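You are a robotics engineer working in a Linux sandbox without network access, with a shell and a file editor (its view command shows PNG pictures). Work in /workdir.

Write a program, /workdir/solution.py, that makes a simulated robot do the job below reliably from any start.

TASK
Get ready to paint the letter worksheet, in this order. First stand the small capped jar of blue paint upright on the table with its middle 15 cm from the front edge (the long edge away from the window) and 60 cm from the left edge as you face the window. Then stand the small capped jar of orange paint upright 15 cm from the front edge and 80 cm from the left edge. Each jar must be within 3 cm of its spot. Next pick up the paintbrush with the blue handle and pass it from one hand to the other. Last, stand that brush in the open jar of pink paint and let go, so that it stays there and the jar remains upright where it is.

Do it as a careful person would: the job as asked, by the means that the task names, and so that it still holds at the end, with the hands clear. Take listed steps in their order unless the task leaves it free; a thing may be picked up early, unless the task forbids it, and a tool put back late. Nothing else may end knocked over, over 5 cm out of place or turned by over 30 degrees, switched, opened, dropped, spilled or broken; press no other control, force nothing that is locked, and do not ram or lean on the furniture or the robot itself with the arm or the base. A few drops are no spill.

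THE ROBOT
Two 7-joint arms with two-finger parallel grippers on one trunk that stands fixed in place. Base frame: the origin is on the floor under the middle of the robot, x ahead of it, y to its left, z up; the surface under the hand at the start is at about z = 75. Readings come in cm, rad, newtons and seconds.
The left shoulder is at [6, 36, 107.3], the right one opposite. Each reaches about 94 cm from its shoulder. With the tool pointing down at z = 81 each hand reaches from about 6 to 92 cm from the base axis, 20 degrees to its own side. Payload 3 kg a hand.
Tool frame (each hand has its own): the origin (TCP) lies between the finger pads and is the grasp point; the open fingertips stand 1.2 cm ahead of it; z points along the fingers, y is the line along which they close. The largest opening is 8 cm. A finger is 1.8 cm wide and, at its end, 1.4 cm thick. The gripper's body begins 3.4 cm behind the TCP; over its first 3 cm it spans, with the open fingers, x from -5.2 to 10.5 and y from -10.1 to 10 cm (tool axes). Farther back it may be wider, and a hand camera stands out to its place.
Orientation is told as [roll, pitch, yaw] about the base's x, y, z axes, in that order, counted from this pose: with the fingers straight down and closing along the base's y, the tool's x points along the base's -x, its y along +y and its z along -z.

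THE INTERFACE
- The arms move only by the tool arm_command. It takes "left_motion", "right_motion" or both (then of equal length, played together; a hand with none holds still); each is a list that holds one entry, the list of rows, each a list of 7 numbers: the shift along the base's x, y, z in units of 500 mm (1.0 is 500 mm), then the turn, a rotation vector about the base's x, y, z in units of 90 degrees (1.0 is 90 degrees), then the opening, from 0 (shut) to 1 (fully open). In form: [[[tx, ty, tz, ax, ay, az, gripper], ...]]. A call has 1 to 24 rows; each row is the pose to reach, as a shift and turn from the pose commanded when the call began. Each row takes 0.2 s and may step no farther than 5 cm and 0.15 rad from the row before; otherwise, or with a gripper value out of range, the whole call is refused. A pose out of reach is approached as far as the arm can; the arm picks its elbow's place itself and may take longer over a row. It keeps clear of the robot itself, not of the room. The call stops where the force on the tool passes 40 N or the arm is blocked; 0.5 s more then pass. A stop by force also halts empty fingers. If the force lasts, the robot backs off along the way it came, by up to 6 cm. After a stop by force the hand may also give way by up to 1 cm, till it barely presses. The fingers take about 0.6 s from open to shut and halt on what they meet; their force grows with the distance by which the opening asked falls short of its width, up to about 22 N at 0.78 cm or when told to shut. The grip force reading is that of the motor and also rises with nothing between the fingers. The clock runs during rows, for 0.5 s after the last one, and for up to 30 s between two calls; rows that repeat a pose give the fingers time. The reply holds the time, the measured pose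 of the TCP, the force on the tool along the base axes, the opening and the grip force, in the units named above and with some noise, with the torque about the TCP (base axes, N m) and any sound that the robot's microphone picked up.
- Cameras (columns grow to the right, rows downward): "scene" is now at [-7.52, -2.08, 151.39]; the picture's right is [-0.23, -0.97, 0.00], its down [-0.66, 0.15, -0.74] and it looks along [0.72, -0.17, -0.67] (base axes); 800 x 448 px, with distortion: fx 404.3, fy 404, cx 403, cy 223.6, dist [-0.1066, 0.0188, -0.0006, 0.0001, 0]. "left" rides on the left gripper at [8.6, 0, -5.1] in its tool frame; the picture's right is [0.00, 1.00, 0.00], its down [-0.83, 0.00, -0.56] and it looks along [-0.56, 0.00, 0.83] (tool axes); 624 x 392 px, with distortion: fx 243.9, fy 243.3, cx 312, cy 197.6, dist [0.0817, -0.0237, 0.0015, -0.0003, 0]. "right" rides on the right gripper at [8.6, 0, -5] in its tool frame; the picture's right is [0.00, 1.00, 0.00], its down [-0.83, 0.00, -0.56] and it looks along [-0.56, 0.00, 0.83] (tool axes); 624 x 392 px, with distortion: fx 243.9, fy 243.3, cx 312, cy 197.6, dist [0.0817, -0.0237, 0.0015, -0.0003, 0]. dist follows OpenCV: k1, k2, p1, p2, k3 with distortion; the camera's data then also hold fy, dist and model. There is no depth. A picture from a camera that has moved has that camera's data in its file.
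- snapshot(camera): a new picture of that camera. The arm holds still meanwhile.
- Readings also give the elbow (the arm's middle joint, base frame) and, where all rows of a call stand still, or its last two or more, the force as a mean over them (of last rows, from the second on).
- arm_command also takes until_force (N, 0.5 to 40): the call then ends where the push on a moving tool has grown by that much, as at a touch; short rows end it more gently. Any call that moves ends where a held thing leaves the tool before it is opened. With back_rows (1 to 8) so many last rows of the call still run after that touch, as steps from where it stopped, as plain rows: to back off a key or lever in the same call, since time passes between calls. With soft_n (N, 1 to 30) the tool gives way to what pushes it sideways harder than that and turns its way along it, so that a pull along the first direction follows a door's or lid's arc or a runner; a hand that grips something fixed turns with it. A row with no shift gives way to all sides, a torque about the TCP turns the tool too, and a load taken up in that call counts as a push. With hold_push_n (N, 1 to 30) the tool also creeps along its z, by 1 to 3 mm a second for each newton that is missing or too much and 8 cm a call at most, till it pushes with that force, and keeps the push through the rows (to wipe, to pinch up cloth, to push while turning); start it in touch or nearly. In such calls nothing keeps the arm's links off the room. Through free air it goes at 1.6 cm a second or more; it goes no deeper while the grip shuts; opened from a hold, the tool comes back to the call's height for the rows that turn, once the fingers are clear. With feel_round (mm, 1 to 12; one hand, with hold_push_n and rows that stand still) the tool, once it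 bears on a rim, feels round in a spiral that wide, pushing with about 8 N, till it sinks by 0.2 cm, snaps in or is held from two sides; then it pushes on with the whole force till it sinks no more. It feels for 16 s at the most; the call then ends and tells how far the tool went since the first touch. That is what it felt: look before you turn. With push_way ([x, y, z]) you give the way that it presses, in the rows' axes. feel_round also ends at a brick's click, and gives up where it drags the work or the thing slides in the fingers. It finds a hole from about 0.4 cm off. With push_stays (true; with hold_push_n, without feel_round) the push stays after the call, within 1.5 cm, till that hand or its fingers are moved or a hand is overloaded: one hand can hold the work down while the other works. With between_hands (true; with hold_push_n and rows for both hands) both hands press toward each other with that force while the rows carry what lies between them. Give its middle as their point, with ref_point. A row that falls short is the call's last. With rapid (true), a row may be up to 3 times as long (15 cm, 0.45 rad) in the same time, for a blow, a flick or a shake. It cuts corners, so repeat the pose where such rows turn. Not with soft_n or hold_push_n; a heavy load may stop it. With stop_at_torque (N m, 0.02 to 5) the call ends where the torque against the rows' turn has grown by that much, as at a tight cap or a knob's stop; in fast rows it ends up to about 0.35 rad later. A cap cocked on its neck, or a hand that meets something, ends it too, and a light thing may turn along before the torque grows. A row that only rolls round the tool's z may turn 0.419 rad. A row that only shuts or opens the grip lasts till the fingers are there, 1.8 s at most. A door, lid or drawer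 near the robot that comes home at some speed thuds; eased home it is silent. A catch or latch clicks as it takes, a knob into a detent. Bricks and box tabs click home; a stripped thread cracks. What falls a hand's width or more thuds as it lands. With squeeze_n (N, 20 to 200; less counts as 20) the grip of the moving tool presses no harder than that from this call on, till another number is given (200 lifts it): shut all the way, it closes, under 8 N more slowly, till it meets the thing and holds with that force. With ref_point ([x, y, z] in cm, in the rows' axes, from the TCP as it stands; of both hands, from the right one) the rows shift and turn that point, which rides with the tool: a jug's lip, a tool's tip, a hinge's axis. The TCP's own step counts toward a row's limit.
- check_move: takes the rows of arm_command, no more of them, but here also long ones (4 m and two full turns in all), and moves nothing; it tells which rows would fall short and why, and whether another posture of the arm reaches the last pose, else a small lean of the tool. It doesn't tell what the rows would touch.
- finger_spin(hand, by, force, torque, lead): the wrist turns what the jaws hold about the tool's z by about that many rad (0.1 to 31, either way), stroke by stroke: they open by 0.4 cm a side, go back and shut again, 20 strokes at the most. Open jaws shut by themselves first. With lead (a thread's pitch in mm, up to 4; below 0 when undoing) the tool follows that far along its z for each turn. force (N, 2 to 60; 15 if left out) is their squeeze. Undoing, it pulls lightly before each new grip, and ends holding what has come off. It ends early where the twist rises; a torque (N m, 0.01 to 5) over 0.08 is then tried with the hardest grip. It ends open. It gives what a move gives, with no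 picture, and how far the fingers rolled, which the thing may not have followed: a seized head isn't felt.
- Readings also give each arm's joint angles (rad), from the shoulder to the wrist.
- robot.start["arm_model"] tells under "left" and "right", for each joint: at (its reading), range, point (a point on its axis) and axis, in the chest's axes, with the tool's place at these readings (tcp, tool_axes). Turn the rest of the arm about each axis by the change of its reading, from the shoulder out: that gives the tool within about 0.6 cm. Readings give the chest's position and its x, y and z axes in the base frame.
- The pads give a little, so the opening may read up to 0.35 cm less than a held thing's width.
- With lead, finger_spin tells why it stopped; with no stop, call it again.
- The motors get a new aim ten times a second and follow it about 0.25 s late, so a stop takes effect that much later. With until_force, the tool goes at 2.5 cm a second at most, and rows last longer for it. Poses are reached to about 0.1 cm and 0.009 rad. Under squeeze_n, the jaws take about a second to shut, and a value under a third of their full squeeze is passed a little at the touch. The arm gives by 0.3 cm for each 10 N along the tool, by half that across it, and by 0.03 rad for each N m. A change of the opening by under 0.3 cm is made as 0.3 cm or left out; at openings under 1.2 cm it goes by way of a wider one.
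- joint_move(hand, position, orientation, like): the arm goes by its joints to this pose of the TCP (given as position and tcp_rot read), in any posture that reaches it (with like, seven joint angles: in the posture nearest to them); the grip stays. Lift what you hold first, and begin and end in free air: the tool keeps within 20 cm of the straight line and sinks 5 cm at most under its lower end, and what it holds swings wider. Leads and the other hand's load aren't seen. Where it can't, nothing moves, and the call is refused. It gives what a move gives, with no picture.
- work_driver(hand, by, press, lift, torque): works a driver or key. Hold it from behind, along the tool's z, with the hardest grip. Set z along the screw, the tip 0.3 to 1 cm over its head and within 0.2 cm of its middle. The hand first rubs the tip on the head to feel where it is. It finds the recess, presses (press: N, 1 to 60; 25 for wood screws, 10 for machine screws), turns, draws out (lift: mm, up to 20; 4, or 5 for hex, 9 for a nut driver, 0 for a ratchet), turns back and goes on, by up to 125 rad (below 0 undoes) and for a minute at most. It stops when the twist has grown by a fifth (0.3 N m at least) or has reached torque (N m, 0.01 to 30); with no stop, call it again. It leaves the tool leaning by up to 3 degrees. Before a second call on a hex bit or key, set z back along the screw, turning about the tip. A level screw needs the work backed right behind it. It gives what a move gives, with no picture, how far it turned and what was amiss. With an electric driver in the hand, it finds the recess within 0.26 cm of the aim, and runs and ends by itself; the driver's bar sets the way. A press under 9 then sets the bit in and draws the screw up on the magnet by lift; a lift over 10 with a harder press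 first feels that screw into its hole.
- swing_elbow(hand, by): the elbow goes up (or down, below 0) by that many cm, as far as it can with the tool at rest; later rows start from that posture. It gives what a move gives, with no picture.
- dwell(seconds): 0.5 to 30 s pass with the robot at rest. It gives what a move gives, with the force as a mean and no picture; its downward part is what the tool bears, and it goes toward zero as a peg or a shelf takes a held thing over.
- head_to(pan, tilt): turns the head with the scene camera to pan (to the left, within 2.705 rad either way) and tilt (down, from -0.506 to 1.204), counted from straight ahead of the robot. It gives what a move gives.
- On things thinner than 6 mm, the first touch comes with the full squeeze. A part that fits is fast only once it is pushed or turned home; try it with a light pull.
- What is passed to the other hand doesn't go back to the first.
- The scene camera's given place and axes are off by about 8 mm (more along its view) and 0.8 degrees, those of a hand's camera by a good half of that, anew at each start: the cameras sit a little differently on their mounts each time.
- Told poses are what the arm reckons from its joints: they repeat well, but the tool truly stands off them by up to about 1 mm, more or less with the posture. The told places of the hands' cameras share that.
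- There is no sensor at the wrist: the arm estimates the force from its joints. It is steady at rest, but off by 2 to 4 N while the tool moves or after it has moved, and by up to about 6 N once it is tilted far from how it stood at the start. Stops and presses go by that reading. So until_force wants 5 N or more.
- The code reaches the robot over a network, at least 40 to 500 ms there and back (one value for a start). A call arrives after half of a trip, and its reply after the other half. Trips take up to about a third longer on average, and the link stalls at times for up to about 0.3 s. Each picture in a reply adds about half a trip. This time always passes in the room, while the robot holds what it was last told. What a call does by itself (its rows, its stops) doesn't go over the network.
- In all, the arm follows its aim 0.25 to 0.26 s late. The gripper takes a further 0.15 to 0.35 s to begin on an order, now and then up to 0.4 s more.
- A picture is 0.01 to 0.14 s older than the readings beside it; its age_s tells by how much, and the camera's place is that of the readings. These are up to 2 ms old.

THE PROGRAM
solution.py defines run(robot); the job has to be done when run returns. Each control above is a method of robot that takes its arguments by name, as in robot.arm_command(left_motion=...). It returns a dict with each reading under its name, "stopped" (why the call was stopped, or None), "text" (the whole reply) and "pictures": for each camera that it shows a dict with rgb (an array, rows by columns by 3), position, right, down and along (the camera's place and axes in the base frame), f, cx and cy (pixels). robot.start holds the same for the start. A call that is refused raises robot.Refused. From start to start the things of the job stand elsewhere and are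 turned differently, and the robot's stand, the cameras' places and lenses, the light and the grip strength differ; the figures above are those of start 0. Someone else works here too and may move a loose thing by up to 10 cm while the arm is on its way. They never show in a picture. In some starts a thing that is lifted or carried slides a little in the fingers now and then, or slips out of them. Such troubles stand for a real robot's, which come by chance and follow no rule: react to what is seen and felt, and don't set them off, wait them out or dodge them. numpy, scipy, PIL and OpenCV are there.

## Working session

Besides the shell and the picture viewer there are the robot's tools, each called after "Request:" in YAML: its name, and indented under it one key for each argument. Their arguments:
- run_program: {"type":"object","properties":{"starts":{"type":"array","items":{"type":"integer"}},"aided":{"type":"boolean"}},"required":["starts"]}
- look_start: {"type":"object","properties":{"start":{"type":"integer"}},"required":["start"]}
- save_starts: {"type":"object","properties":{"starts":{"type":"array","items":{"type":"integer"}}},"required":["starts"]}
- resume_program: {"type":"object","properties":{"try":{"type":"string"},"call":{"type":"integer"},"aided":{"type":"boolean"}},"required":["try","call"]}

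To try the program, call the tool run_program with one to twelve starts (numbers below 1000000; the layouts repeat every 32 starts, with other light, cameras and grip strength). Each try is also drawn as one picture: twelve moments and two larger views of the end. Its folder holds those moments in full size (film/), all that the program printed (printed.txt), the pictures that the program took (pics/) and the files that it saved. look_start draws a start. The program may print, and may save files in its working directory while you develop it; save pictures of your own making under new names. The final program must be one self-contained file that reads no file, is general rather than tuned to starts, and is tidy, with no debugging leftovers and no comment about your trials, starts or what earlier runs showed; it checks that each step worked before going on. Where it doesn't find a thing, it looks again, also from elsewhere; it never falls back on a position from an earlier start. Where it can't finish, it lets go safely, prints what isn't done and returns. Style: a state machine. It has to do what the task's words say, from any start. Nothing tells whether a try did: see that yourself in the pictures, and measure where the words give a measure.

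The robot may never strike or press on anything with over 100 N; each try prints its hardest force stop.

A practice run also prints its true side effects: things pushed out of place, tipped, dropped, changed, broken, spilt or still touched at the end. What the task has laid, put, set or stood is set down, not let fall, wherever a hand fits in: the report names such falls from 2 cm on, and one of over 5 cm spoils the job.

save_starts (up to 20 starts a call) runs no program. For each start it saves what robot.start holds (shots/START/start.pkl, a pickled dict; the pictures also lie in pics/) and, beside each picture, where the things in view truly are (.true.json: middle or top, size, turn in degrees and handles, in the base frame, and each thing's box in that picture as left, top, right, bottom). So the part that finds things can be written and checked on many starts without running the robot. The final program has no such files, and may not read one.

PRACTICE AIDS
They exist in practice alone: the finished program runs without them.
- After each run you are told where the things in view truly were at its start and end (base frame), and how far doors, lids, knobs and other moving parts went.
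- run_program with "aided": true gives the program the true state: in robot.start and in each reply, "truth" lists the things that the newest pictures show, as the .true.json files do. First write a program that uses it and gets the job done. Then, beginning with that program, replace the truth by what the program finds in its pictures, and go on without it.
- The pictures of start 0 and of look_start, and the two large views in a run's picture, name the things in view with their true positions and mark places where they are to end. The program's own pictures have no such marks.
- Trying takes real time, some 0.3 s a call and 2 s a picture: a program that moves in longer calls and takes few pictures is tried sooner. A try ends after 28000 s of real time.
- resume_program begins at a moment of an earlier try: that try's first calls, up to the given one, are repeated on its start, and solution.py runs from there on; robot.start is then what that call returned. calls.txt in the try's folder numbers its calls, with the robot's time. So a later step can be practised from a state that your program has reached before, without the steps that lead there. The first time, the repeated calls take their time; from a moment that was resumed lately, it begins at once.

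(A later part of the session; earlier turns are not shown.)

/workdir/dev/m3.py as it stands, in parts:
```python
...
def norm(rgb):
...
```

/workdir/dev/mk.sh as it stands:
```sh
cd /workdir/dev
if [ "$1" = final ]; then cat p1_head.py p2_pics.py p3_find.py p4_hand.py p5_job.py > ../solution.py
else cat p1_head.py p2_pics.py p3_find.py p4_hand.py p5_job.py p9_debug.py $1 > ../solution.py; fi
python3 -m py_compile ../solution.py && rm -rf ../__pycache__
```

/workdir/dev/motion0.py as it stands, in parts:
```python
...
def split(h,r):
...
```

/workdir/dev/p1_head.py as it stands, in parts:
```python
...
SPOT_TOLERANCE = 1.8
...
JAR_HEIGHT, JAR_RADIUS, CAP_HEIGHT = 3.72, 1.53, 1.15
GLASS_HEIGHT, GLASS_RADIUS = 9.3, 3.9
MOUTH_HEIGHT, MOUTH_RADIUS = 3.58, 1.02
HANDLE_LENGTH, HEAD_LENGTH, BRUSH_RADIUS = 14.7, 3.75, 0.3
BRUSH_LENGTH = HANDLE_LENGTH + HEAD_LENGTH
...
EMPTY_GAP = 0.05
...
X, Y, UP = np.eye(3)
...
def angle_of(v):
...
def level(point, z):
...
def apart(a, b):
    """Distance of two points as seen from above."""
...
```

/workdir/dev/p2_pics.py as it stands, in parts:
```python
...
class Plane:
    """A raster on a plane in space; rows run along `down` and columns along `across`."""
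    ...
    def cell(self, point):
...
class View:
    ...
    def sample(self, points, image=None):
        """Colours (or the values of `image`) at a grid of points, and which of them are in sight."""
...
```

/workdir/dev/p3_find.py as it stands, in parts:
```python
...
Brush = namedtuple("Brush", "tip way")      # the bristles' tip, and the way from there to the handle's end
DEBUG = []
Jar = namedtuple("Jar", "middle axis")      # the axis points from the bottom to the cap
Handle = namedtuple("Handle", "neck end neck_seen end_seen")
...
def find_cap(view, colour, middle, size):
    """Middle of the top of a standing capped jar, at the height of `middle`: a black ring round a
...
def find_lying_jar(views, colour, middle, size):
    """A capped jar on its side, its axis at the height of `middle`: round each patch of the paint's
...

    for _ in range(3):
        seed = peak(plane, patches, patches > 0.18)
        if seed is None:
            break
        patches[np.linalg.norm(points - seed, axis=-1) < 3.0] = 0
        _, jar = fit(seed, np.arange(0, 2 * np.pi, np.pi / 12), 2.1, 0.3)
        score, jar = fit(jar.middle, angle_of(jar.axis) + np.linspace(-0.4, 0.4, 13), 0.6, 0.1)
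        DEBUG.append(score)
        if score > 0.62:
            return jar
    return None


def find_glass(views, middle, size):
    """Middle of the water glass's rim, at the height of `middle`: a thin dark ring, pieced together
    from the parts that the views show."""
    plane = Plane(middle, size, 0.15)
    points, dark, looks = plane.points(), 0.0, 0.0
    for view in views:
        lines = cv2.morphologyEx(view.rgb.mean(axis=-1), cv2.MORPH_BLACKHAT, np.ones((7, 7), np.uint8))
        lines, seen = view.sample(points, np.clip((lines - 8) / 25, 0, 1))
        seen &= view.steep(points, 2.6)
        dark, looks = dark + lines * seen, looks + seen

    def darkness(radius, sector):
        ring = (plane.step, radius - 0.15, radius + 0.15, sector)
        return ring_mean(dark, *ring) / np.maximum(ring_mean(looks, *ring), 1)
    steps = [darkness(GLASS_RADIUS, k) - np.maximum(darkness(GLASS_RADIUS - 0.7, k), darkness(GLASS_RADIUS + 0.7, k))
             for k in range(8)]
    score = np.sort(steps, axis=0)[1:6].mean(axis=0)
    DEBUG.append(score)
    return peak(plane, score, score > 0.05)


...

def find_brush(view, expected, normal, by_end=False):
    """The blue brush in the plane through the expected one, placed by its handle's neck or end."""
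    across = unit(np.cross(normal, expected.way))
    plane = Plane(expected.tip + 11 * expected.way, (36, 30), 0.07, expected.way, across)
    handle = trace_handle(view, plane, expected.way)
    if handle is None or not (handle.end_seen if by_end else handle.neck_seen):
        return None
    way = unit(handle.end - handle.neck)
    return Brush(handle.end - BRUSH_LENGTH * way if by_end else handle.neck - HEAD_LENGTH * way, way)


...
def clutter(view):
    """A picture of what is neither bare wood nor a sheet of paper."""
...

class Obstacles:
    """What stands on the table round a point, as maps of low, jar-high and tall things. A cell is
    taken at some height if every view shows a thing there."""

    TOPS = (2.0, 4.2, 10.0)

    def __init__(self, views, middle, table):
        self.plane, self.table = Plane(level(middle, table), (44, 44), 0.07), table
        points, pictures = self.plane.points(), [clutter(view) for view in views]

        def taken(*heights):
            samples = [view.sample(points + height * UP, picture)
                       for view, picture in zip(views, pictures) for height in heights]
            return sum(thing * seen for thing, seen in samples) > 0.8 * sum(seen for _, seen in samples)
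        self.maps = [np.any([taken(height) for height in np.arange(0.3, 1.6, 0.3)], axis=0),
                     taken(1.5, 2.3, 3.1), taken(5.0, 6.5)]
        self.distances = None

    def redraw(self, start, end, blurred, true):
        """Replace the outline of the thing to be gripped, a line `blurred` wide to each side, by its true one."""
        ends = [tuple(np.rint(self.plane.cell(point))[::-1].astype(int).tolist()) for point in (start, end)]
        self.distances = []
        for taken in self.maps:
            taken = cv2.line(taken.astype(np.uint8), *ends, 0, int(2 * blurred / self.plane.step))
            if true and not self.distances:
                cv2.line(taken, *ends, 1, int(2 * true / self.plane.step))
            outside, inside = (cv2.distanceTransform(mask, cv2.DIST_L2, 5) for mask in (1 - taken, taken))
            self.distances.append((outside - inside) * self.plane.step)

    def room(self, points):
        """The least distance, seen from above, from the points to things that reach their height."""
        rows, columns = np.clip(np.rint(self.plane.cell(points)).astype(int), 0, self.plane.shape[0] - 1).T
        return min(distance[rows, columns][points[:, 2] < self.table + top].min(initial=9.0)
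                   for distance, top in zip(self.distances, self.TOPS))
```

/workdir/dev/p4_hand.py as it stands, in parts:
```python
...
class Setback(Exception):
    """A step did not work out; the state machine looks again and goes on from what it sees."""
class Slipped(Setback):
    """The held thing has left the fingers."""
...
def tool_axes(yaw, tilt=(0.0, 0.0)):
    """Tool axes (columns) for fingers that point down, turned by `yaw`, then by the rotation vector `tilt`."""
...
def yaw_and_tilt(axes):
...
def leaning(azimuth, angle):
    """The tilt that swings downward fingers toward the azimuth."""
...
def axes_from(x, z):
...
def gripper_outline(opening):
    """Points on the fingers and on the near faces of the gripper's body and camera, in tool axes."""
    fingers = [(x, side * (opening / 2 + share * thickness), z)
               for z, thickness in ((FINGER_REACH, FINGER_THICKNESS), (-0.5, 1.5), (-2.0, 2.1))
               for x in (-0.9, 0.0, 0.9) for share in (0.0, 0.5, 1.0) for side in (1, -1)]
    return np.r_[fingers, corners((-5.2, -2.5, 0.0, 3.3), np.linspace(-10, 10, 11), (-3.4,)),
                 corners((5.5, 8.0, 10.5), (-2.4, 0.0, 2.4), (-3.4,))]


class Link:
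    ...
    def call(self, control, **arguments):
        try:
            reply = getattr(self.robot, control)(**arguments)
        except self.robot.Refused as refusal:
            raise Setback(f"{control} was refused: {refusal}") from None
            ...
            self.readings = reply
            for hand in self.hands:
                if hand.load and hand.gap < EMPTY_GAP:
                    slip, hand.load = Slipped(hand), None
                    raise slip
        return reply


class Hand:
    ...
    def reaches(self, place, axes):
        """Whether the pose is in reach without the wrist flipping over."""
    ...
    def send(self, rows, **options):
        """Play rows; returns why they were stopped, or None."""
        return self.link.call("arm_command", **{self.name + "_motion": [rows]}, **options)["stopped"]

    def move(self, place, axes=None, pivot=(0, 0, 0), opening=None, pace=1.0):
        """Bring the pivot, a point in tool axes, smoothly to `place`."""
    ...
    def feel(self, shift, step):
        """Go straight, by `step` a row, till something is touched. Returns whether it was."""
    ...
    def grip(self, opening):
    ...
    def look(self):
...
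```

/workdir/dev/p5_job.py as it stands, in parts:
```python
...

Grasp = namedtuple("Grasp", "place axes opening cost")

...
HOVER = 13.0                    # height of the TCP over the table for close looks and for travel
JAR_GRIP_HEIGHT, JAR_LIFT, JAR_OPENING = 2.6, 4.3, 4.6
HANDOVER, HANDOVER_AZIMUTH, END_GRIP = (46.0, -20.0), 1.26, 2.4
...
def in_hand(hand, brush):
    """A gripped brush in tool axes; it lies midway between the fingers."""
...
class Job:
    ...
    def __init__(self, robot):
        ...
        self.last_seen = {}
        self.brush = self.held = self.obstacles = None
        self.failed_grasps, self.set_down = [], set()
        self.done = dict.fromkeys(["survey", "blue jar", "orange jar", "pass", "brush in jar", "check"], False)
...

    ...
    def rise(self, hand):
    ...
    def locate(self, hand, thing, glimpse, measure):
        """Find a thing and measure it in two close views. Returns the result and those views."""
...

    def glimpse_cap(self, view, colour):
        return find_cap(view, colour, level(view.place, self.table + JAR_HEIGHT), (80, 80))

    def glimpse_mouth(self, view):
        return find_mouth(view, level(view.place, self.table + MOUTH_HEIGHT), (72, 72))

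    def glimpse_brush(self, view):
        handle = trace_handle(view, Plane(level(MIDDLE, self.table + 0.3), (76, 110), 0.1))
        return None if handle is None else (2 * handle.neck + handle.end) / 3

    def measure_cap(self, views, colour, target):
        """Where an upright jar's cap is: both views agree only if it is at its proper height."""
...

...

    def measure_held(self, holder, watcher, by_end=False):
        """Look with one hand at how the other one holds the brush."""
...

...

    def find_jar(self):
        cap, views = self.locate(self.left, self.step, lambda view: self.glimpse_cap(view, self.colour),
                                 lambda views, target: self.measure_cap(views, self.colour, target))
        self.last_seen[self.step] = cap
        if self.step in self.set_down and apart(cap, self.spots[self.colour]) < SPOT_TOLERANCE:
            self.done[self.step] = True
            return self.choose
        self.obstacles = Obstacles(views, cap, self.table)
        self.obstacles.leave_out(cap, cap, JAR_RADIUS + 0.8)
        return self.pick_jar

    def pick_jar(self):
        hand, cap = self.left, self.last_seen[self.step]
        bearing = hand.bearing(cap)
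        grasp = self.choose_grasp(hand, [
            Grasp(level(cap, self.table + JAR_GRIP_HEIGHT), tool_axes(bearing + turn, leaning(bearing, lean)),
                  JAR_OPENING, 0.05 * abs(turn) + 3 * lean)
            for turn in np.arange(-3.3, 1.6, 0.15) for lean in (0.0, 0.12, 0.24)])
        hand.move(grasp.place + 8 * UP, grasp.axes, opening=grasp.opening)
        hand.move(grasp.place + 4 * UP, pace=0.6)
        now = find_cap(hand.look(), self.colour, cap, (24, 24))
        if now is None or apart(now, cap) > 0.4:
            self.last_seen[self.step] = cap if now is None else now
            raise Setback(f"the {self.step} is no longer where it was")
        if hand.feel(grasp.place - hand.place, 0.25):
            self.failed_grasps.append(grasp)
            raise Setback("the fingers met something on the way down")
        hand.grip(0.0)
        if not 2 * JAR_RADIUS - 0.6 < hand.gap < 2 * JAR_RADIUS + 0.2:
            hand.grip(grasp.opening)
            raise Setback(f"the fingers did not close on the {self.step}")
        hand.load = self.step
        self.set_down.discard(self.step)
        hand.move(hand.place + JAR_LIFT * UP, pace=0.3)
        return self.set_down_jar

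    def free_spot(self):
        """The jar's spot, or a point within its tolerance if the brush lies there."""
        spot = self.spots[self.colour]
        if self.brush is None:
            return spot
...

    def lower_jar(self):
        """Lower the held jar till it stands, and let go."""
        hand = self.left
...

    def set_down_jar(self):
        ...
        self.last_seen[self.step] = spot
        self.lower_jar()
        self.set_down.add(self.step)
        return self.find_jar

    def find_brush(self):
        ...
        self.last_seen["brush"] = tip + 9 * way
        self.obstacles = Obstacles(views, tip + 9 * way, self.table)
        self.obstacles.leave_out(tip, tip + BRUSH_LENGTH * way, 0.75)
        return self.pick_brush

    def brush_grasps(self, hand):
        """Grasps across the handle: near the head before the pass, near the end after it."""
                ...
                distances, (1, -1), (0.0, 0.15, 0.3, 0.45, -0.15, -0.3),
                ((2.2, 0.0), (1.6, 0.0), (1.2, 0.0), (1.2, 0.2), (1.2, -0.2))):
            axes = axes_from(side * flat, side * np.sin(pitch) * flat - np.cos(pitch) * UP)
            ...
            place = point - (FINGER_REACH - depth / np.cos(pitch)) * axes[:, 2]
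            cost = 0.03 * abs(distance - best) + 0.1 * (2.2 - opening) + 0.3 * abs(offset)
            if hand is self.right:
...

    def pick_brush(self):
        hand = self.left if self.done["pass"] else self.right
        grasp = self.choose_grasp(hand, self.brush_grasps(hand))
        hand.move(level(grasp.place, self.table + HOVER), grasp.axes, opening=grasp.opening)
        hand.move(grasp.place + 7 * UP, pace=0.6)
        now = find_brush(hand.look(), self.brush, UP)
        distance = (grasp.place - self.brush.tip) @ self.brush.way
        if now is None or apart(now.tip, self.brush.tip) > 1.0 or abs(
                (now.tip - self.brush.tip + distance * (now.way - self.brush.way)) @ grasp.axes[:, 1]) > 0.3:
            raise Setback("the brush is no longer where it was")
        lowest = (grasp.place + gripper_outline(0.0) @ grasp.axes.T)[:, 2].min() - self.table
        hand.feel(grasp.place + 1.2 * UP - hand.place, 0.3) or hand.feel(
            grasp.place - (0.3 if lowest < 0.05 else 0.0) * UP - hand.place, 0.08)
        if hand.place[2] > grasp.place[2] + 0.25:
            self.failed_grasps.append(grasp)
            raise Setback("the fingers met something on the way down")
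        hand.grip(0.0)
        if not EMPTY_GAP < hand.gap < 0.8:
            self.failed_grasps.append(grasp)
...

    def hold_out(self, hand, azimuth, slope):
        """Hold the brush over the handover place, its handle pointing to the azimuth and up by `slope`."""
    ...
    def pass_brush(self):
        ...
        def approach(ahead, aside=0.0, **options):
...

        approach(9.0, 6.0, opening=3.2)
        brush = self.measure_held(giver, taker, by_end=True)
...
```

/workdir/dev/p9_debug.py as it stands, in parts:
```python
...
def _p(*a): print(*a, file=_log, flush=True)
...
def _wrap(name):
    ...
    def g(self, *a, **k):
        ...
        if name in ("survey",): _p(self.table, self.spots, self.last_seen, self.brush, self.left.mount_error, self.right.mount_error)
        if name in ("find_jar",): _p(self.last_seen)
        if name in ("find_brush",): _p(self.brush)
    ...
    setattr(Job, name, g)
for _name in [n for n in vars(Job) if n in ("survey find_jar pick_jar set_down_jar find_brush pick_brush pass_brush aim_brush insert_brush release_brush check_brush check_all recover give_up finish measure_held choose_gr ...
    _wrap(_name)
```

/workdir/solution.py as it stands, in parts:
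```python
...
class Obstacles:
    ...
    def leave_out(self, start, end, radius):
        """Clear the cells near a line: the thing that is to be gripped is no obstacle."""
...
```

```bash
cd /workdir/dev; sed -i 's/GLASS_RADIUS = 9.3, 3.9/GLASS_RADIUS = 9.1, 3.9/' p1_head.py; python3 - <<'E'
s=open('p3_find.py').read()
s=s.replace("DEBUG = []\n","").replace("        DEBUG.append(score)\n","").replace("    DEBUG.append(score)\n","").replace("score > 0.05)","score > 0.1)")
s=s.replace('''def find_glass(''','''def find_capped_jar(views, colour, middle, size):
    """A capped jar on the table at `middle`. It stands if all views agree on its cap at the proper height."""
    caps = [find_cap(view, colour, middle + JAR_HEIGHT * UP, size) for view in views]
    if all(cap is None for cap in caps):
        return find_lying_jar(views, colour, middle + JAR_RADIUS * UP, size)
    if any(cap is None for cap in caps) or apart(caps[0], caps[-1]) > 0.5:
        return None
    return Jar(np.mean(caps, axis=0) - JAR_HEIGHT / 2 * UP, UP)


def find_glass(''')
s=s[:s.index('class Obstacles')]+'''class Obstacles:
    """What stands on the table round the thing to be gripped, as maps of low things, jar-high things
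    and the glass. A cell is taken at some height if every view shows a thing there."""

    TOPS = (2.0, JAR_HEIGHT + 0.5, GLASS_HEIGHT + 1.0)

    def __init__(self, views, glass, table, thing, radius):
        """The thing is given as the two ends of its middle line and its radius."""
        self.plane, self.table = Plane(level(np.mean(thing, axis=0), table), (44, 44), 0.07), table
        points, pictures = self.plane.points(), [clutter(view) for view in views]

        def taken(*heights):
            samples = [view.sample(points + height * UP, picture)
                       for view, picture in zip(views, pictures) for height in heights]
            return sum(things * seen for things, seen in samples) > 0.8 * sum(seen for _, seen in samples)

        own = self.near(points, *thing)
        low = np.any([taken(height) for height in np.arange(0.3, 1.6, 0.3)], axis=0)
        maps = [self.large_parts(low & (own > 1.3 * radius + 0.4)) | (own < radius),
                self.large_parts(taken(1.5, 2.3, 3.1) & (own > 1.3 * radius + 0.4)),
                np.zeros_like(low) if glass is None else self.near(points, glass, glass) < GLASS_RADIUS + 0.7]
        self.distances = [(self.depth(~cells) - self.depth(cells)) for cells in maps]

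    @staticmethod
    def near(points, start, end):
        """Distances, seen from above, from the line between two points."""
        offsets, line = (points - start)[..., :2], (end - start)[:2]
        return np.linalg.norm(offsets - np.clip(offsets @ line / (line @ line + 1e-9), 0, 1)[..., None] * line, axis=-1)

    def large_parts(self, cells):
        """The map without specks, which are stains on the table."""
        labels = cv2.connectedComponents(cells.astype(np.uint8))[1]
        return cells & (np.bincount(labels.ravel())[labels] * self.plane.step ** 2 > 2.2)

    def depth(self, cells):
        return np.minimum(cv2.distanceTransform(cells.astype(np.uint8), cv2.DIST_L2, 5), 200) * self.plane.step

    def room(self, points):
        """The least distance, seen from above, from the points to things that reach their height."""
        rows, columns = np.clip(np.rint(self.plane.cell(points)).astype(int), 0, self.plane.shape[0] - 1).T
        return min(distance[rows, columns][points[:, 2] < self.table + top].min(initial=9.0)
                   for distance, top in zip(self.distances, self.TOPS))


'''
open('p3_find.py','w').write(s)

s=open('p4_hand.py').read()
s=s.replace("for share in (0.0, 0.5, 1.0) for side","for share in np.linspace(0, 1, 5) for side")
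s=s.replace('''        return self.link.call("arm_command", **{self.name + "_motion": [rows]}, **options)["stopped"]
''','''        stopped = self.link.call("arm_command", **{self.name + "_motion": [rows]}, **options)["stopped"]
        for hand in self.link.hands:
            if hand.load and (hand.gap < EMPTY_GAP or (hand is self and "left the tool" in (stopped or ""))):
                slip, hand.load = Slipped(hand), None
                raise slip
        return stopped
''')
s=s.replace('''            for hand in self.hands:
                if hand.load and hand.gap < EMPTY_GAP:
                    slip, hand.load = Slipped(hand), None
                    raise slip
''','')
open('p4_hand.py','w').write(s)

s=open('p5_job.py').read()
s=s.replace('Grasp = namedtuple("Grasp", "place axes opening cost")','''# A pose to grip in and what speaks against it; `turned` are axes that the hand takes there afterward.
Grasp = namedtuple("Grasp", "place axes opening cost turned", defaults=[None])''')
s=s.replace("self.brush = self.held = self.obstacles = None","self.jar = self.brush = self.held = self.obstacles = self.grasp = self.delivery = None")
s=s.replace("self.failed_grasps, self.set_down = [], set()","self.failed_grasps, self.set_down, self.jar_moves = [], set(), 0")
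a=s.index("    def glimpse_cap"); b=s.index("    def glimpse_mouth")
s=s[:a]+'''    def glimpse_cap(self, view, colour):
        return find_cap(view, colour, level(view.place, self.table + JAR_HEIGHT), (80, 80))

    def glimpse_jar(self, view):
        jar = find_capped_jar([view], self.colour, level(view.place, self.table), (80, 80))
        return None if jar is None else jar.middle

'''+s[b:]
a=s.index("    def measure_cap"); b=s.index("    def measure_held")
s=s[:a]+'''    def map_obstacles(self, views, ends, radius):
        glass = find_glass(self.views + views, level(np.mean(ends, axis=0), self.table + GLASS_HEIGHT), (54, 54))
        self.obstacles = Obstacles(views, glass, self.table, ends, radius)

    def choose_grasp(self, hand, grasps):
        """Take the grasp with the most room, at the least cost, that is in reach and has not failed
        before, and bring the hand over it."""
        def poses(grasp):
            return [(grasp.place, grasp.axes)] + ([] if grasp.turned is None else [(grasp.place + UP, grasp.turned)])

        def merit(grasp):
            room = min(self.obstacles.room(place + gripper_outline(grasp.opening) @ axes.T) for place, axes in poses(grasp))
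            failures = sum(max(1 - apart(grasp.place, old.place) / 2.5, 0) for old in self.failed_grasps
                           if np.trace(grasp.axes.T @ old.axes) > 2.8)
            return min(room, 0.7) - grasp.cost - 0.4 * failures
        grasps = [grasp for grasp in grasps if all(hand.reaches(*pose) for pose in poses(grasp))]
        if not grasps:
            raise Setback(f"no grasp is in the {hand.name} hand's reach")
        self.grasp = max(grasps, key=merit)
        hand.move(level(self.grasp.place, self.table + HOVER), self.grasp.axes, opening=self.grasp.opening)
        return self.grasp

    def descend(self, hand, place, step, leeway=0.3):
        """Feel down to a place on the way to the grasp."""
        if hand.feel(place - hand.place, step) and hand.place[2] > place[2] + leeway:
            self.failed_grasps.append(self.grasp)
            raise Setback(f"the {hand.name} hand met something on the way down")

    def take(self, hand, thing, least, most):
        """Shut the fingers, check by their gap that they hold the thing, and lift it clear of the jars."""
        hand.grip(0.0)
        if not least < hand.gap < most:
            self.failed_grasps.append(self.grasp)
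            hand.grip(self.grasp.opening)
            raise Setback(f"the {hand.name} hand's fingers did not close on the {thing}")
        hand.load = thing
        self.set_down.discard(thing)
        hand.move(hand.place + LIFT * UP, pace=0.3)

'''+s[b:]
s=s.replace("JAR_LIFT","LIFT").replace("JAR_GRIP_HEIGHT, LIFT, JAR_OPENING = 2.6, 4.3, 4.6","LIFT = JAR_HEIGHT + 0.6\nJAR_GRIP_HEIGHT, JAR_OPENING = 2.6, 4.6\nPITCH_TO_LYING_JAR, RIGHTING_TURN = 0.75, 1.25    # as far as the table lets the hand lean; the jar rocks up the rest")
a=s.index("    def find_jar("); b=s.index("    def free_spot")
s=s[:a]+'''    def find_jar(self):
        """Find the jar, wherever and however it is. This is also the check after setting it down."""
        self.jar, views = self.locate(self.left, self.step, self.glimpse_jar, lambda views, target: find_capped_jar(
            views, self.colour, level(target, self.table), (18, 18)))
        middle, axis = self.jar
        self.last_seen[self.step] = middle
        if axis[2] and self.step in self.set_down and apart(middle, self.spots[self.colour]) < SPOT_TOLERANCE:
            self.done[self.step] = True
            return self.choose
        self.map_obstacles(views, (middle - 0.5 * axis, middle + 0.5 * axis), JAR_RADIUS)
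        return self.pick_jar if axis[2] else self.pick_lying_jar

    def pick_jar(self):
        hand, cap = self.left, level(self.jar.middle, self.table + JAR_HEIGHT)
        bearing = hand.bearing(cap)
        grasp = self.choose_grasp(hand, [
            Grasp(level(cap, self.table + JAR_GRIP_HEIGHT), tool_axes(bearing + turn, leaning(bearing, lean)),
                  JAR_OPENING, 0.05 * abs(turn) + 3 * lean)
            for turn in np.arange(-3.3, 1.6, 0.15) for lean in (0.0, 0.12, 0.24)])
        self.descend(hand, grasp.place + 4 * UP, 0.5)
        now = find_cap(hand.look(), self.colour, cap, (24, 24))
        if now is None or apart(now, cap) > 0.4:
            self.last_seen[self.step] = cap if now is None else now
            raise Setback(f"the {self.step} is no longer where it was")
        self.descend(hand, grasp.place, 0.25)
        self.delivery = self.set_down_jar
        self.take(hand, self.step, 2 * JAR_RADIUS - 0.5, 2 * JAR_RADIUS + 0.4)
        return self.delivery

    def pick_lying_jar(self):
        """Grip a fallen jar from over its cap, to right it; where there is no room for that, from above."""
        hand, (middle, axis) = self.left, self.jar
        slanting = axes_from(-axis, -np.cos(PITCH_TO_LYING_JAR) * UP - np.sin(PITCH_TO_LYING_JAR) * axis)
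        righting = Rotation.from_rotvec(RIGHTING_TURN * np.cross(axis, UP)).as_matrix()
        grasps = [Grasp(middle + 0.5 * axis + 0.3 * UP, slanting, JAR_OPENING, 0.0, righting @ slanting)]
        for side, (x, opening) in itertools.product((1, -1), ((axis, JAR_OPENING), (np.cross(UP, axis), JAR_OPENING + 0.7))):
            grasps.append(Grasp(middle + 0.3 * UP, axes_from(side * x, -UP), opening, 0.4 + 2 * self.jar_moves))
        grasp = self.choose_grasp(hand, grasps)
        self.descend(hand, grasp.place + 4 * UP, 0.5)
        self.descend(hand, grasp.place, 0.2, leeway=0.5)
        self.delivery = self.move_lying_jar if grasp.turned is None else self.right_jar
        self.take(hand, self.step, 2 * JAR_RADIUS - 0.6, JAR_HEIGHT + 0.3)
        return self.delivery

    def move_lying_jar(self):
        """Lay the jar on its spot, where there is room, across the arm's line."""
        hand, spot = self.left, self.free_spot()
        turn = hand.bearing(spot) - np.pi / 2 - angle_of(self.jar.axis)
        hand.move(level(spot, self.grasp.place[2] + LIFT), tool_axes(yaw_and_tilt(self.grasp.axes)[0] + turn), pace=0.4)
        self.jar_moves += 1
        self.lower_jar(self.grasp.place[2])
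        return self.find_jar

    def right_jar(self):
        self.left.move(self.grasp.place + LIFT * UP, self.grasp.turned, pace=0.4)
        self.jar_moves = 0
        self.lower_jar(self.grasp.place[2] + 1.0)
        return self.find_jar

'''+s[b:]
a=s.index("    def lower_jar("); b=s.index("    def find_brush(")
s=s[:a]+'''    def lower_jar(self, height):
        """Lower the held jar till the table bears it, with the TCP at about this height, and let go."""
        hand = self.left
        self.last_seen[hand.load] = hand.place
        if hand.place[2] > height + 1.6:
            hand.feel(level(hand.place, height + 1.5) - hand.place, 0.25)
        if not hand.feel(level(hand.place, height - 1.0) - hand.place, 0.08):
            raise Setback("the jar did not meet the table")
        hand.grip(self.grasp.opening)
        hand.move(hand.place + 4 * UP, pace=0.3)

    def set_down_jar(self):
        self.left.move(level(self.free_spot(), self.grasp.place[2] + LIFT), pace=0.4)
        self.lower_jar(self.grasp.place[2])
        self.set_down.add(self.step)
        return self.find_jar

'''+s[b:]
s=s.replace('''        self.obstacles = Obstacles(views, tip + 9 * way, self.table)
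        self.obstacles.leave_out(tip, tip + BRUSH_LENGTH * way, 0.75)
''','''        self.map_obstacles(views, (tip, tip + BRUSH_LENGTH * way), BRUSH_RADIUS)
''')
s=s.replace("((2.2, 0.0), (1.6, 0.0), (1.2, 0.0), (1.2, 0.2), (1.2, -0.2))","((2.2, 0.0), (1.4, 0.0), (1.4, 0.15), (1.4, -0.15), (1.4, 0.28), (1.4, -0.28))")
s=s.replace("0.1 * (2.2 - opening) + 0.3 * abs(offset)","0.1 * abs(offset)")
a=s.index("    def pick_brush("); b=s.index("    def hold_out(")
s=s[:a]+'''    def pick_brush(self):
        hand, (tip, way) = self.left if self.done["pass"] else self.right, self.brush
        place, axes = self.choose_grasp(hand, self.brush_grasps(hand))[:2]
        self.descend(hand, place + 7 * UP, 0.5)
        now = find_brush(hand.look(), self.brush, UP)
        aside = None if now is None else (now.tip - tip + ((place - tip) @ way) * (now.way - way)) @ axes[:, 1]
        if now is None or apart(now.tip, tip) > 1.0 or abs(aside) > 0.3:
            raise Setback("the brush is no longer where it was")
        place = place + aside * axes[:, 1]
        on_table = (place + gripper_outline(0.0) @ axes.T)[:, 2].min() < self.table + 0.05
        self.descend(hand, place + 1.3 * UP, 0.3)
        self.descend(hand, place - 0.3 * on_table * UP, 0.08, leeway=0.35 + 0.15 * on_table)
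        self.held = in_hand(hand, self.brush)
        self.take(hand, "brush", EMPTY_GAP, 0.8)
        self.rise(hand)
        return self.find_pink_jar if self.done["pass"] else self.pass_brush

'''+s[b:]
s=s.replace('''            left.move(level(left.place, self.table + JAR_GRIP_HEIGHT + LIFT), pace=0.3)
            return self.set_down_jar''','''            left.move(level(left.place, self.grasp.place[2] + LIFT), pace=0.3)
            return self.delivery''')
s=s.replace("            self.lower_jar()\n","            self.lower_jar(self.grasp.place[2])\n")
s=s.replace("approach(9.0, 6.0, opening=3.2)","approach(7.0, 3.0, opening=3.2)")
open('p5_job.py','w').write(s)
s=open('p9_debug.py').read()
s=s.replace("find_lying_jar stand_jar lay_down_brush","pick_lying_jar move_lying_jar right_jar").replace('_p(self.last_seen)','_p(self.jar)')
open('p9_debug.py','w').write(s)
E
sh mk.sh; cd ../runs; for d in 009_*; do python3 - $d <<'E'
import sys,re,numpy as np
L=open(sys.argv[1]+'/log.txt').read().split('\n')
def get(l,k): 
    m=re.search("'"+k+r"': array\(\[([^\]]*)\]",l); return np.array([float(x) for x in m.group(1).split(',')])[:2] if m else np.zeros(2)
S=[l for l in L if "'blue jar'" in l]; B=[l for l in L if l.startswith('Brush(tip')]
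o=[get(l,'orange jar') for l in S]; o=[x for x in o if x[0]>55]
print(sys.argv[1],np.round(get(S[1],'blue jar')-get(S[0],'blue jar'),1),np.round(o[-1]-o[0],1),get(S[0],'pink jar'),get(S[0],'brush'),B[0][10:80] if B else '')
E
done
```

```text
009_start0 [ 0. -0.] [ 0.  -0.1] [75.84 17.98] [ 66.4  -11.38] array([ 74.57, -11.31,  76.87]), way=array([-1.  , -0.  , -0.08]))
009_start1 [ 0.1 -0. ] [0. 0.] [80.67 14.47] [ 55.99 -16.21] array([ 64.71, -16.34,  75.24]), way=array([-1.  ,  0.02,  0.  ]))
009_start10 [-0.  -0.1] [ 0.1 -0.1] [75.29 11.88] [49.12 -8.51] array([57.86, -8.75, 75.26]), way=array([-1.  ,  0.03,  0.  ]))
009_start11 [ 0.  -0.1] [ 0.  -0.1] [74.97  7.09] [ 61.41 -21.35] array([ 74.58, -21.23,  76.85]), way=array([-1.  ,  0.  , -0.08]))
009_start2 [-0.  -0.1] [-0.1 -0.1] [79.   8.7] [ 57.93 -11.04] array([56.82, -2.43, 75.3 ]), way=array([ 0.12, -0.99,  0.  ]))
009_start3 [ 0.1 -0.1] [0. 0.] [78.87 13.6 ] [ 54.26 -28.33] 
009_start4 [ 0.1 -0.1] [ 0. -0.] [75.94 14.52] [ 40.45 -17.62] array([ 44.36, -30.66,  75.33]), way=array([-0.28,  0.96,  0.  ]))
009_start5 [ 0.  -0.1] [-0.4 -0.9] [73.96  8.69] [ 48.6  -24.53] array([ 53.84, -31.27,  75.3 ]), way=array([-0.62,  0.78,  0.  ]))
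009_start6 [ 0.1 -0.1] [ 0.  -0.1] [78.82  8.74] [ 51.02 -21.27] array([ 50.86, -12.58,  75.31]), way=array([ 0.01, -1.  ,  0.  ]))
009_start7 [ 0.1 -0.1] [ 0.1 -0.1] [73.77 13.7 ] [ 46.37 -19.63] array([ 36.42, -27.27,  75.35]), way=array([0.79, 0.61, 0.  ]))
009_start8 [ 0.1 -0.1] [ 0.  -0.1] [70.07 18.7 ] [78.72  1.6 ] array([76.43, -4.99, 75.24]), way=array([0.32, 0.95, 0.  ]))
009_start9 [-0. -0.] [-0.1 -0.1] [73.97 13.7 ] [ 66.7  -24.81] array([ 75.93, -24.4 ,  75.31]), way=array([-1.  , -0.05,  0.  ]))
```

Request:
run_program:
  starts: [0,3,4,11,12,13,14,15,16,17]

```text
start 0: the program ran to its end; ended at 294 s after 111 calls; force stops 0; side effects: none; picture: runs/010_start0/film.png
truly, at the start (base frame, cm): 
truly, at the end (base frame, cm): paint jar middle [44.3, 21.7, 76.8], turned -55.0 degrees; painting table top [70.0, 10.0, 75.0], turned -90.0 degrees; paint jar middle [44.4, 1.7, 76.8], turned 148.0 degrees; round brush middle [72.0, 19.1, 83.2], turned -14.0 degrees; paint jar middle [75.7, 18.1, 76.8], turned -130.0 degrees; number block middle [59.9, 53.0, 76.7], turned -93.0 degrees; number block middle [59.5, 59.2, 76.7], turned -78.0 degrees; crayon middle [63.0, 45.5, 75.4], turned 3.0 degrees; jar cap middle [44.3, 21.7, 78.3], turned -55.0 degrees; crayon middle [63.6, 43.1, 75.4], turned -4.0 degrees; crayon middle [63.0, 40.7, 75.4], turned 2.0 degrees; number block middle [59.9, 65.4, 76.7], turned -95.0 degrees; crayon middle [63.6, 38.3, 75.4], turned -2.0 degrees; letter block middle [66.0, 53.6, 76.7], turned -86.0 degrees; shape worksheet middle [67.5, -40.0, 75.0], its own corners [[56.5, -25.5, 75.0], [57.5, -55.2, 75.0], [78.5, -54.5, 75.0], [77.5, -24.8, 75.0]], 100% lying open; letter block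 middle [66.4, 59.8, 76.7], turned -99.0 degrees
The job is done.

start 3: the program ran to its end; ended at 319 s after 123 calls; force stops 0; side effects: none; picture: runs/010_start3/film.png
truly, at the start (base frame, cm): 
truly, at the end (base frame, cm): paint jar middle [49.2, 16.9, 76.8], turned -55.0 degrees; painting table top [75.0, 5.0, 75.0], turned -90.0 degrees; paint jar middle [49.2, -3.1, 76.8], turned 148.0 degrees; round brush middle [74.7, 14.6, 83.3], turned -13.0 degrees; paint jar middle [78.8, 13.7, 76.8], turned -90.0 degrees; number block middle [64.9, 48.0, 76.7], turned -93.0 degrees; number block middle [64.5, 54.2, 76.7], turned -78.0 degrees; number block middle [64.9, 60.4, 76.7], turned -95.0 degrees; crayon middle [68.0, 40.5, 75.4], turned 3.0 degrees; jar cap middle [49.2, 16.9, 78.3], turned -55.0 degrees; letter block middle [71.0, 48.6, 76.7], turned -86.0 degrees; crayon middle [68.6, 38.1, 75.4], turned -4.0 degrees; crayon middle [68.0, 35.7, 75.4], turned 2.0 degrees; shape worksheet middle [72.5, -45.0, 75.0], its own corners [[61.5, -30.5, 75.0], [62.5, -60.2, 75.0], [83.5, -59.5, 75.0], [82.5, -29.8, 75.0]], 100% lying open; letter block middle [71.4, 54.8, 76.7], turned -99.0 degrees; crayon middle [68.6, 33.3, 75.4], turned -2.0 degrees
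pass_brush: the right hand lost the brush
The job is done.

start 4: the program ran to its end; ended at 261 s after 109 calls; force stops 0; side effects: none; picture: runs/010_start4/film.png
truly, at the start (base frame, cm): 
truly, at the end (base frame, cm): paint jar middle [44.2, 17.0, 76.8], turned -55.0 degrees; painting table top [70.0, 5.0, 75.0], turned -90.0 degrees; paint jar middle [44.2, -3.1, 76.8], turned 148.0 degrees; round brush middle [72.1, 15.6, 83.2], turned -17.0 degrees; paint jar middle [75.8, 14.6, 76.8], turned 25.0 degrees; number block middle [59.9, 48.0, 76.7], turned -93.0 degrees; number block middle [59.5, 54.2, 76.7], turned -78.0 degrees; number block middle [59.9, 60.4, 76.7], turned -95.0 degrees; crayon middle [63.0, 40.5, 75.4], turned 3.0 degrees; letter block middle [66.0, 48.6, 76.7], turned -86.0 degrees; crayon middle [63.6, 38.1, 75.4], turned -4.0 degrees; crayon middle [63.0, 35.7, 75.4], turned 2.0 degrees; letter block middle [66.4, 54.8, 76.7], turned -99.0 degrees; shape worksheet middle [67.5, -45.0, 75.0], its own corners [[56.5, -30.5, 75.0], [57.5, -60.2, 75.0], [78.5, -59.5, 75.0], [77.5, -29.8, 75.0]], 100% lying open; crayon middle [63.6, 33.3, 75.4], turned -2.0 degrees; letter block middle [66.0, 61.0, 76.7], turned -83.0 degrees
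The job is done.

start 11: the program ran to its end; ended at 257 s after 111 calls; force stops 0; side effects: none; picture: runs/010_start11/film.png
truly, at the start (base frame, cm): 
truly, at the end (base frame, cm): paint jar middle [44.3, 11.8, 76.8], turned -55.0 degrees; painting table top [70.0, 0.0, 75.0], turned -90.0 degrees; paint jar middle [44.3, -8.1, 76.8], turned 148.0 degrees; round brush middle [71.2, 8.6, 83.2], turned -22.0 degrees; paint jar middle [74.8, 7.3, 76.8], turned 178.0 degrees; number block middle [59.5, 49.2, 76.7], turned -78.0 degrees; number block middle [59.9, 43.0, 76.7], turned -93.0 degrees; number block middle [59.9, 55.4, 76.7], turned -95.0 degrees; letter block middle [66.0, 43.6, 76.7], turned -86.0 degrees; letter block middle [66.4, 49.8, 76.7], turned -99.0 degrees; crayon middle [63.0, 35.5, 75.4], turned 3.0 degrees; letter block middle [66.0, 56.0, 76.7], turned -83.0 degrees; shape worksheet middle [67.5, -50.0, 75.0], its own corners [[56.5, -35.5, 75.0], [57.5, -65.2, 75.0], [78.5, -64.5, 75.0], [77.5, -34.8, 75.0]], 100% lying open; crayon middle [63.6, 33.1, 75.4], turned -4.0 degrees; crayon middle [63.0, 30.7, 75.4], turned 2.0 degrees; crayon middle [63.6, 28.3, 75.4], turned -2.0 degrees
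The job is done.

start 12: the program ran to its end; ended at 283 s after 122 calls; force stops 0; side effects: none; picture: runs/010_start12/film.png
truly, at the start (base frame, cm): 
truly, at the end (base frame, cm): paint jar middle [49.1, 16.8, 76.8], turned -54.0 degrees; painting table top [75.0, 5.0, 75.0], turned -90.0 degrees; paint jar middle [48.9, -3.2, 76.8], turned 153.0 degrees; round brush middle [74.9, 14.8, 83.2], turned -14.0 degrees; paint jar middle [78.8, 13.8, 76.8], turned -91.0 degrees; number block middle [64.9, 48.0, 76.7], turned -93.0 degrees; number block middle [64.5, 54.2, 76.7], turned -78.0 degrees; number block middle [64.9, 60.4, 76.7], turned -95.0 degrees; crayon middle [68.0, 40.5, 75.4], turned 3.0 degrees; jar cap middle [49.1, 16.8, 78.3], turned -54.0 degrees; crayon middle [68.6, 38.1, 75.4], turned -4.0 degrees; letter block middle [71.0, 48.6, 76.7], turned -86.0 degrees; crayon middle [68.0, 35.7, 75.4], turned 2.0 degrees; shape worksheet middle [72.5, -45.0, 75.0], its own corners [[61.5, -30.5, 75.0], [62.5, -60.2, 75.0], [83.5, -59.5, 75.0], [82.5, -29.8, 75.0]], 100% lying open; letter block middle [71.4, 54.8, 76.7], turned -99.0 degrees; crayon middle [68.6, 33.3, 75.4], turned -2.0 degrees
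set_down_jar: the left hand lost the orange jar
The job is done.

start 13: the program ran to its end; ended at 278 s after 111 calls; force stops 0; side effects: none; picture: runs/010_start13/film.png
truly, at the start (base frame, cm): 
truly, at the end (base frame, cm): paint jar middle [44.2, 21.8, 76.8], turned -55.0 degrees; painting table top [70.0, 10.0, 75.0], turned -90.0 degrees; paint jar middle [44.3, 1.8, 76.8], turned 148.0 degrees; round brush middle [71.3, 20.7, 83.2], turned -13.0 degrees; paint jar middle [75.1, 19.7, 76.8], turned -96.0 degrees; number block middle [59.9, 53.0, 76.7], turned -93.0 degrees; number block middle [59.5, 59.2, 76.7], turned -78.0 degrees; crayon middle [63.0, 45.5, 75.4], turned 3.0 degrees; jar cap middle [44.2, 21.8, 78.3], turned -55.0 degrees; crayon middle [63.6, 43.1, 75.4], turned -4.0 degrees; crayon middle [63.0, 40.7, 75.4], turned 2.0 degrees; number block middle [59.9, 65.4, 76.7], turned -95.0 degrees; crayon middle [63.6, 38.3, 75.4], turned -2.0 degrees; letter block middle [66.0, 53.6, 76.7], turned -86.0 degrees; shape worksheet middle [67.5, -40.0, 75.0], its own corners [[56.5, -25.5, 75.0], [57.5, -55.2, 75.0], [78.5, -54.5, 75.0], [77.5, -24.8, 75.0]], 100% lying open; letter block middle [66.4, 59.8, 76.7], turned -99.0 degrees
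The job is done.

start 14: the program ran to its end; ended at 277 s after 110 calls; force stops 0; side effects: none; picture: runs/010_start14/film.png
truly, at the start (base frame, cm): 
truly, at the end (base frame, cm): paint jar middle [39.1, 11.9, 76.8], turned -56.0 degrees; painting table top [65.0, 0.0, 75.0], turned -90.0 degrees; paint jar middle [38.9, -8.2, 76.8], turned 148.0 degrees; round brush middle [65.3, 10.2, 83.2], turned -23.0 degrees; paint jar middle [68.8, 8.6, 76.8], turned -90.0 degrees; number block middle [54.5, 49.2, 76.7], turned -78.0 degrees; number block middle [54.9, 43.0, 76.7], turned -93.0 degrees; number block middle [54.9, 55.4, 76.7], turned -95.0 degrees; letter block middle [61.0, 43.6, 76.7], turned -86.0 degrees; letter block middle [61.4, 49.8, 76.7], turned -99.0 degrees; letter block middle [61.0, 56.0, 76.7], turned -83.0 degrees; shape worksheet middle [62.5, -50.0, 75.0], its own corners [[51.5, -35.5, 75.0], [52.5, -65.2, 75.0], [73.5, -64.5, 75.0], [72.5, -34.8, 75.0]], 100% lying open; crayon middle [58.0, 35.5, 75.4], turned 3.0 degrees; crayon middle [58.6, 33.1, 75.4], turned -4.0 degrees; crayon middle [58.0, 30.7, 75.4], turned 2.0 degrees; crayon middle [58.6, 28.3, 75.4], turned -2.0 degrees
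The job is done.

start 15: the program ran to its end; ended at 275 s after 121 calls; force stops 0; side effects: none; picture: runs/010_start15/film.png
truly, at the start (base frame, cm): 
truly, at the end (base frame, cm): paint jar middle [44.2, 16.8, 76.8], turned -53.0 degrees; painting table top [70.0, 5.0, 75.0], turned -90.0 degrees; paint jar middle [44.2, -3.2, 76.8], turned 148.0 degrees; round brush middle [70.3, 14.8, 83.2], turned -18.0 degrees; paint jar middle [73.9, 13.7, 76.8], turned -90.0 degrees; number block middle [59.9, 48.0, 76.7], turned -93.0 degrees; number block middle [59.5, 54.2, 76.7], turned -78.0 degrees; number block middle [59.9, 60.4, 76.7], turned -95.0 degrees; crayon middle [63.0, 40.5, 75.4], turned 3.0 degrees; letter block middle [66.0, 48.6, 76.7], turned -86.0 degrees; crayon middle [63.6, 38.1, 75.4], turned -4.0 degrees; crayon middle [63.0, 35.7, 75.4], turned 2.0 degrees; shape worksheet middle [67.5, -45.0, 75.0], its own corners [[56.5, -30.5, 75.0], [57.5, -60.2, 75.0], [78.5, -59.5, 75.0], [77.5, -29.8, 75.0]], 100% lying open; letter block middle [66.4, 54.8, 76.7], turned -99.0 degrees; crayon middle [63.6, 33.3, 75.4], turned -2.0 degrees; letter block middle [66.0, 61.0, 76.7], turned -83.0 degrees
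pick_jar: the left hand lost the blue jar
The job is done.

start 16: the program ran to its end; ended at 291 s after 111 calls; force stops 0; side effects: none; picture: runs/010_start16/film.png
truly, at the start (base frame, cm): 
truly, at the end (base frame, cm): 
The job is done.

start 17: the program ran to its end; ended at 265 s after 111 calls; force stops 0; side effects: none; picture: runs/010_start17/film.png
truly, at the start (base frame, cm): 
truly, at the end (base frame, cm): paint jar middle [44.1, 11.8, 76.8], turned -56.0 degrees; painting table top [70.0, 0.0, 75.0], turned -90.0 degrees; paint jar middle [44.0, -8.2, 76.8], turned 148.0 degrees; round brush middle [70.3, 10.1, 83.2], turned -23.0 degrees; paint jar middle [73.9, 8.7, 76.8], turned -90.0 degrees; number block middle [59.5, 49.2, 76.7], turned -78.0 degrees; number block middle [59.9, 43.0, 76.7], turned -93.0 degrees; number block middle [59.9, 55.4, 76.7], turned -95.0 degrees; letter block middle [66.0, 43.6, 76.7], turned -86.0 degrees; letter block middle [66.4, 49.8, 76.7], turned -99.0 degrees; crayon middle [63.0, 35.5, 75.4], turned 3.0 degrees; letter block middle [66.0, 56.0, 76.7], turned -83.0 degrees; shape worksheet middle [67.5, -50.0, 75.0], its own corners [[56.5, -35.5, 75.0], [57.5, -65.2, 75.0], [78.5, -64.5, 75.0], [77.5, -34.8, 75.0]], 100% lying open; crayon middle [63.6, 33.1, 75.4], turned -4.0 degrees; crayon middle [63.0, 30.7, 75.4], turned 2.0 degrees; crayon middle [63.6, 28.3, 75.4], turned -2.0 degrees
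The job is done.
```

```bash
cd /workdir; ls; ls dev; ls runs; wc -l dev/p*.py solution.py
```

```text
dev
pics
runs
shots
solution.py
start0
cal.py
cal005.pkl
devlib.py
geo.py
kin.py
m1.py
m2.py
m3.py
maps.py
mk.sh
motion0.py
p1_head.py
p2_pics.py
p3_find.py
p4_hand.py
p5_exp.py
p5_job.py
p9_debug.py
reg_held.py
sheet.py
t1.py
t2.py
t3.py
001_start0
004_start0
005_start0
005_start18
005_start21
005_start28
005_start8
005_start9
006_start18
007_start18
008_start18
009_start0
009_start1
009_start10
009_start11
009_start2
009_start3
009_start4
009_start5
009_start6
009_start7
009_start8
009_start9
010_start0
010_start11
010_start12
010_start13
010_start14
010_start15
010_start16
010_start17
010_start3
010_start4
    63 dev/p1_head.py
   148 dev/p2_pics.py
   374 dev/p3_find.py
   207 dev/p4_hand.py
    49 dev/p5_exp.py
   531 dev/p5_job.py
    45 dev/p9_debug.py
  1368 solution.py
  2785 total
```

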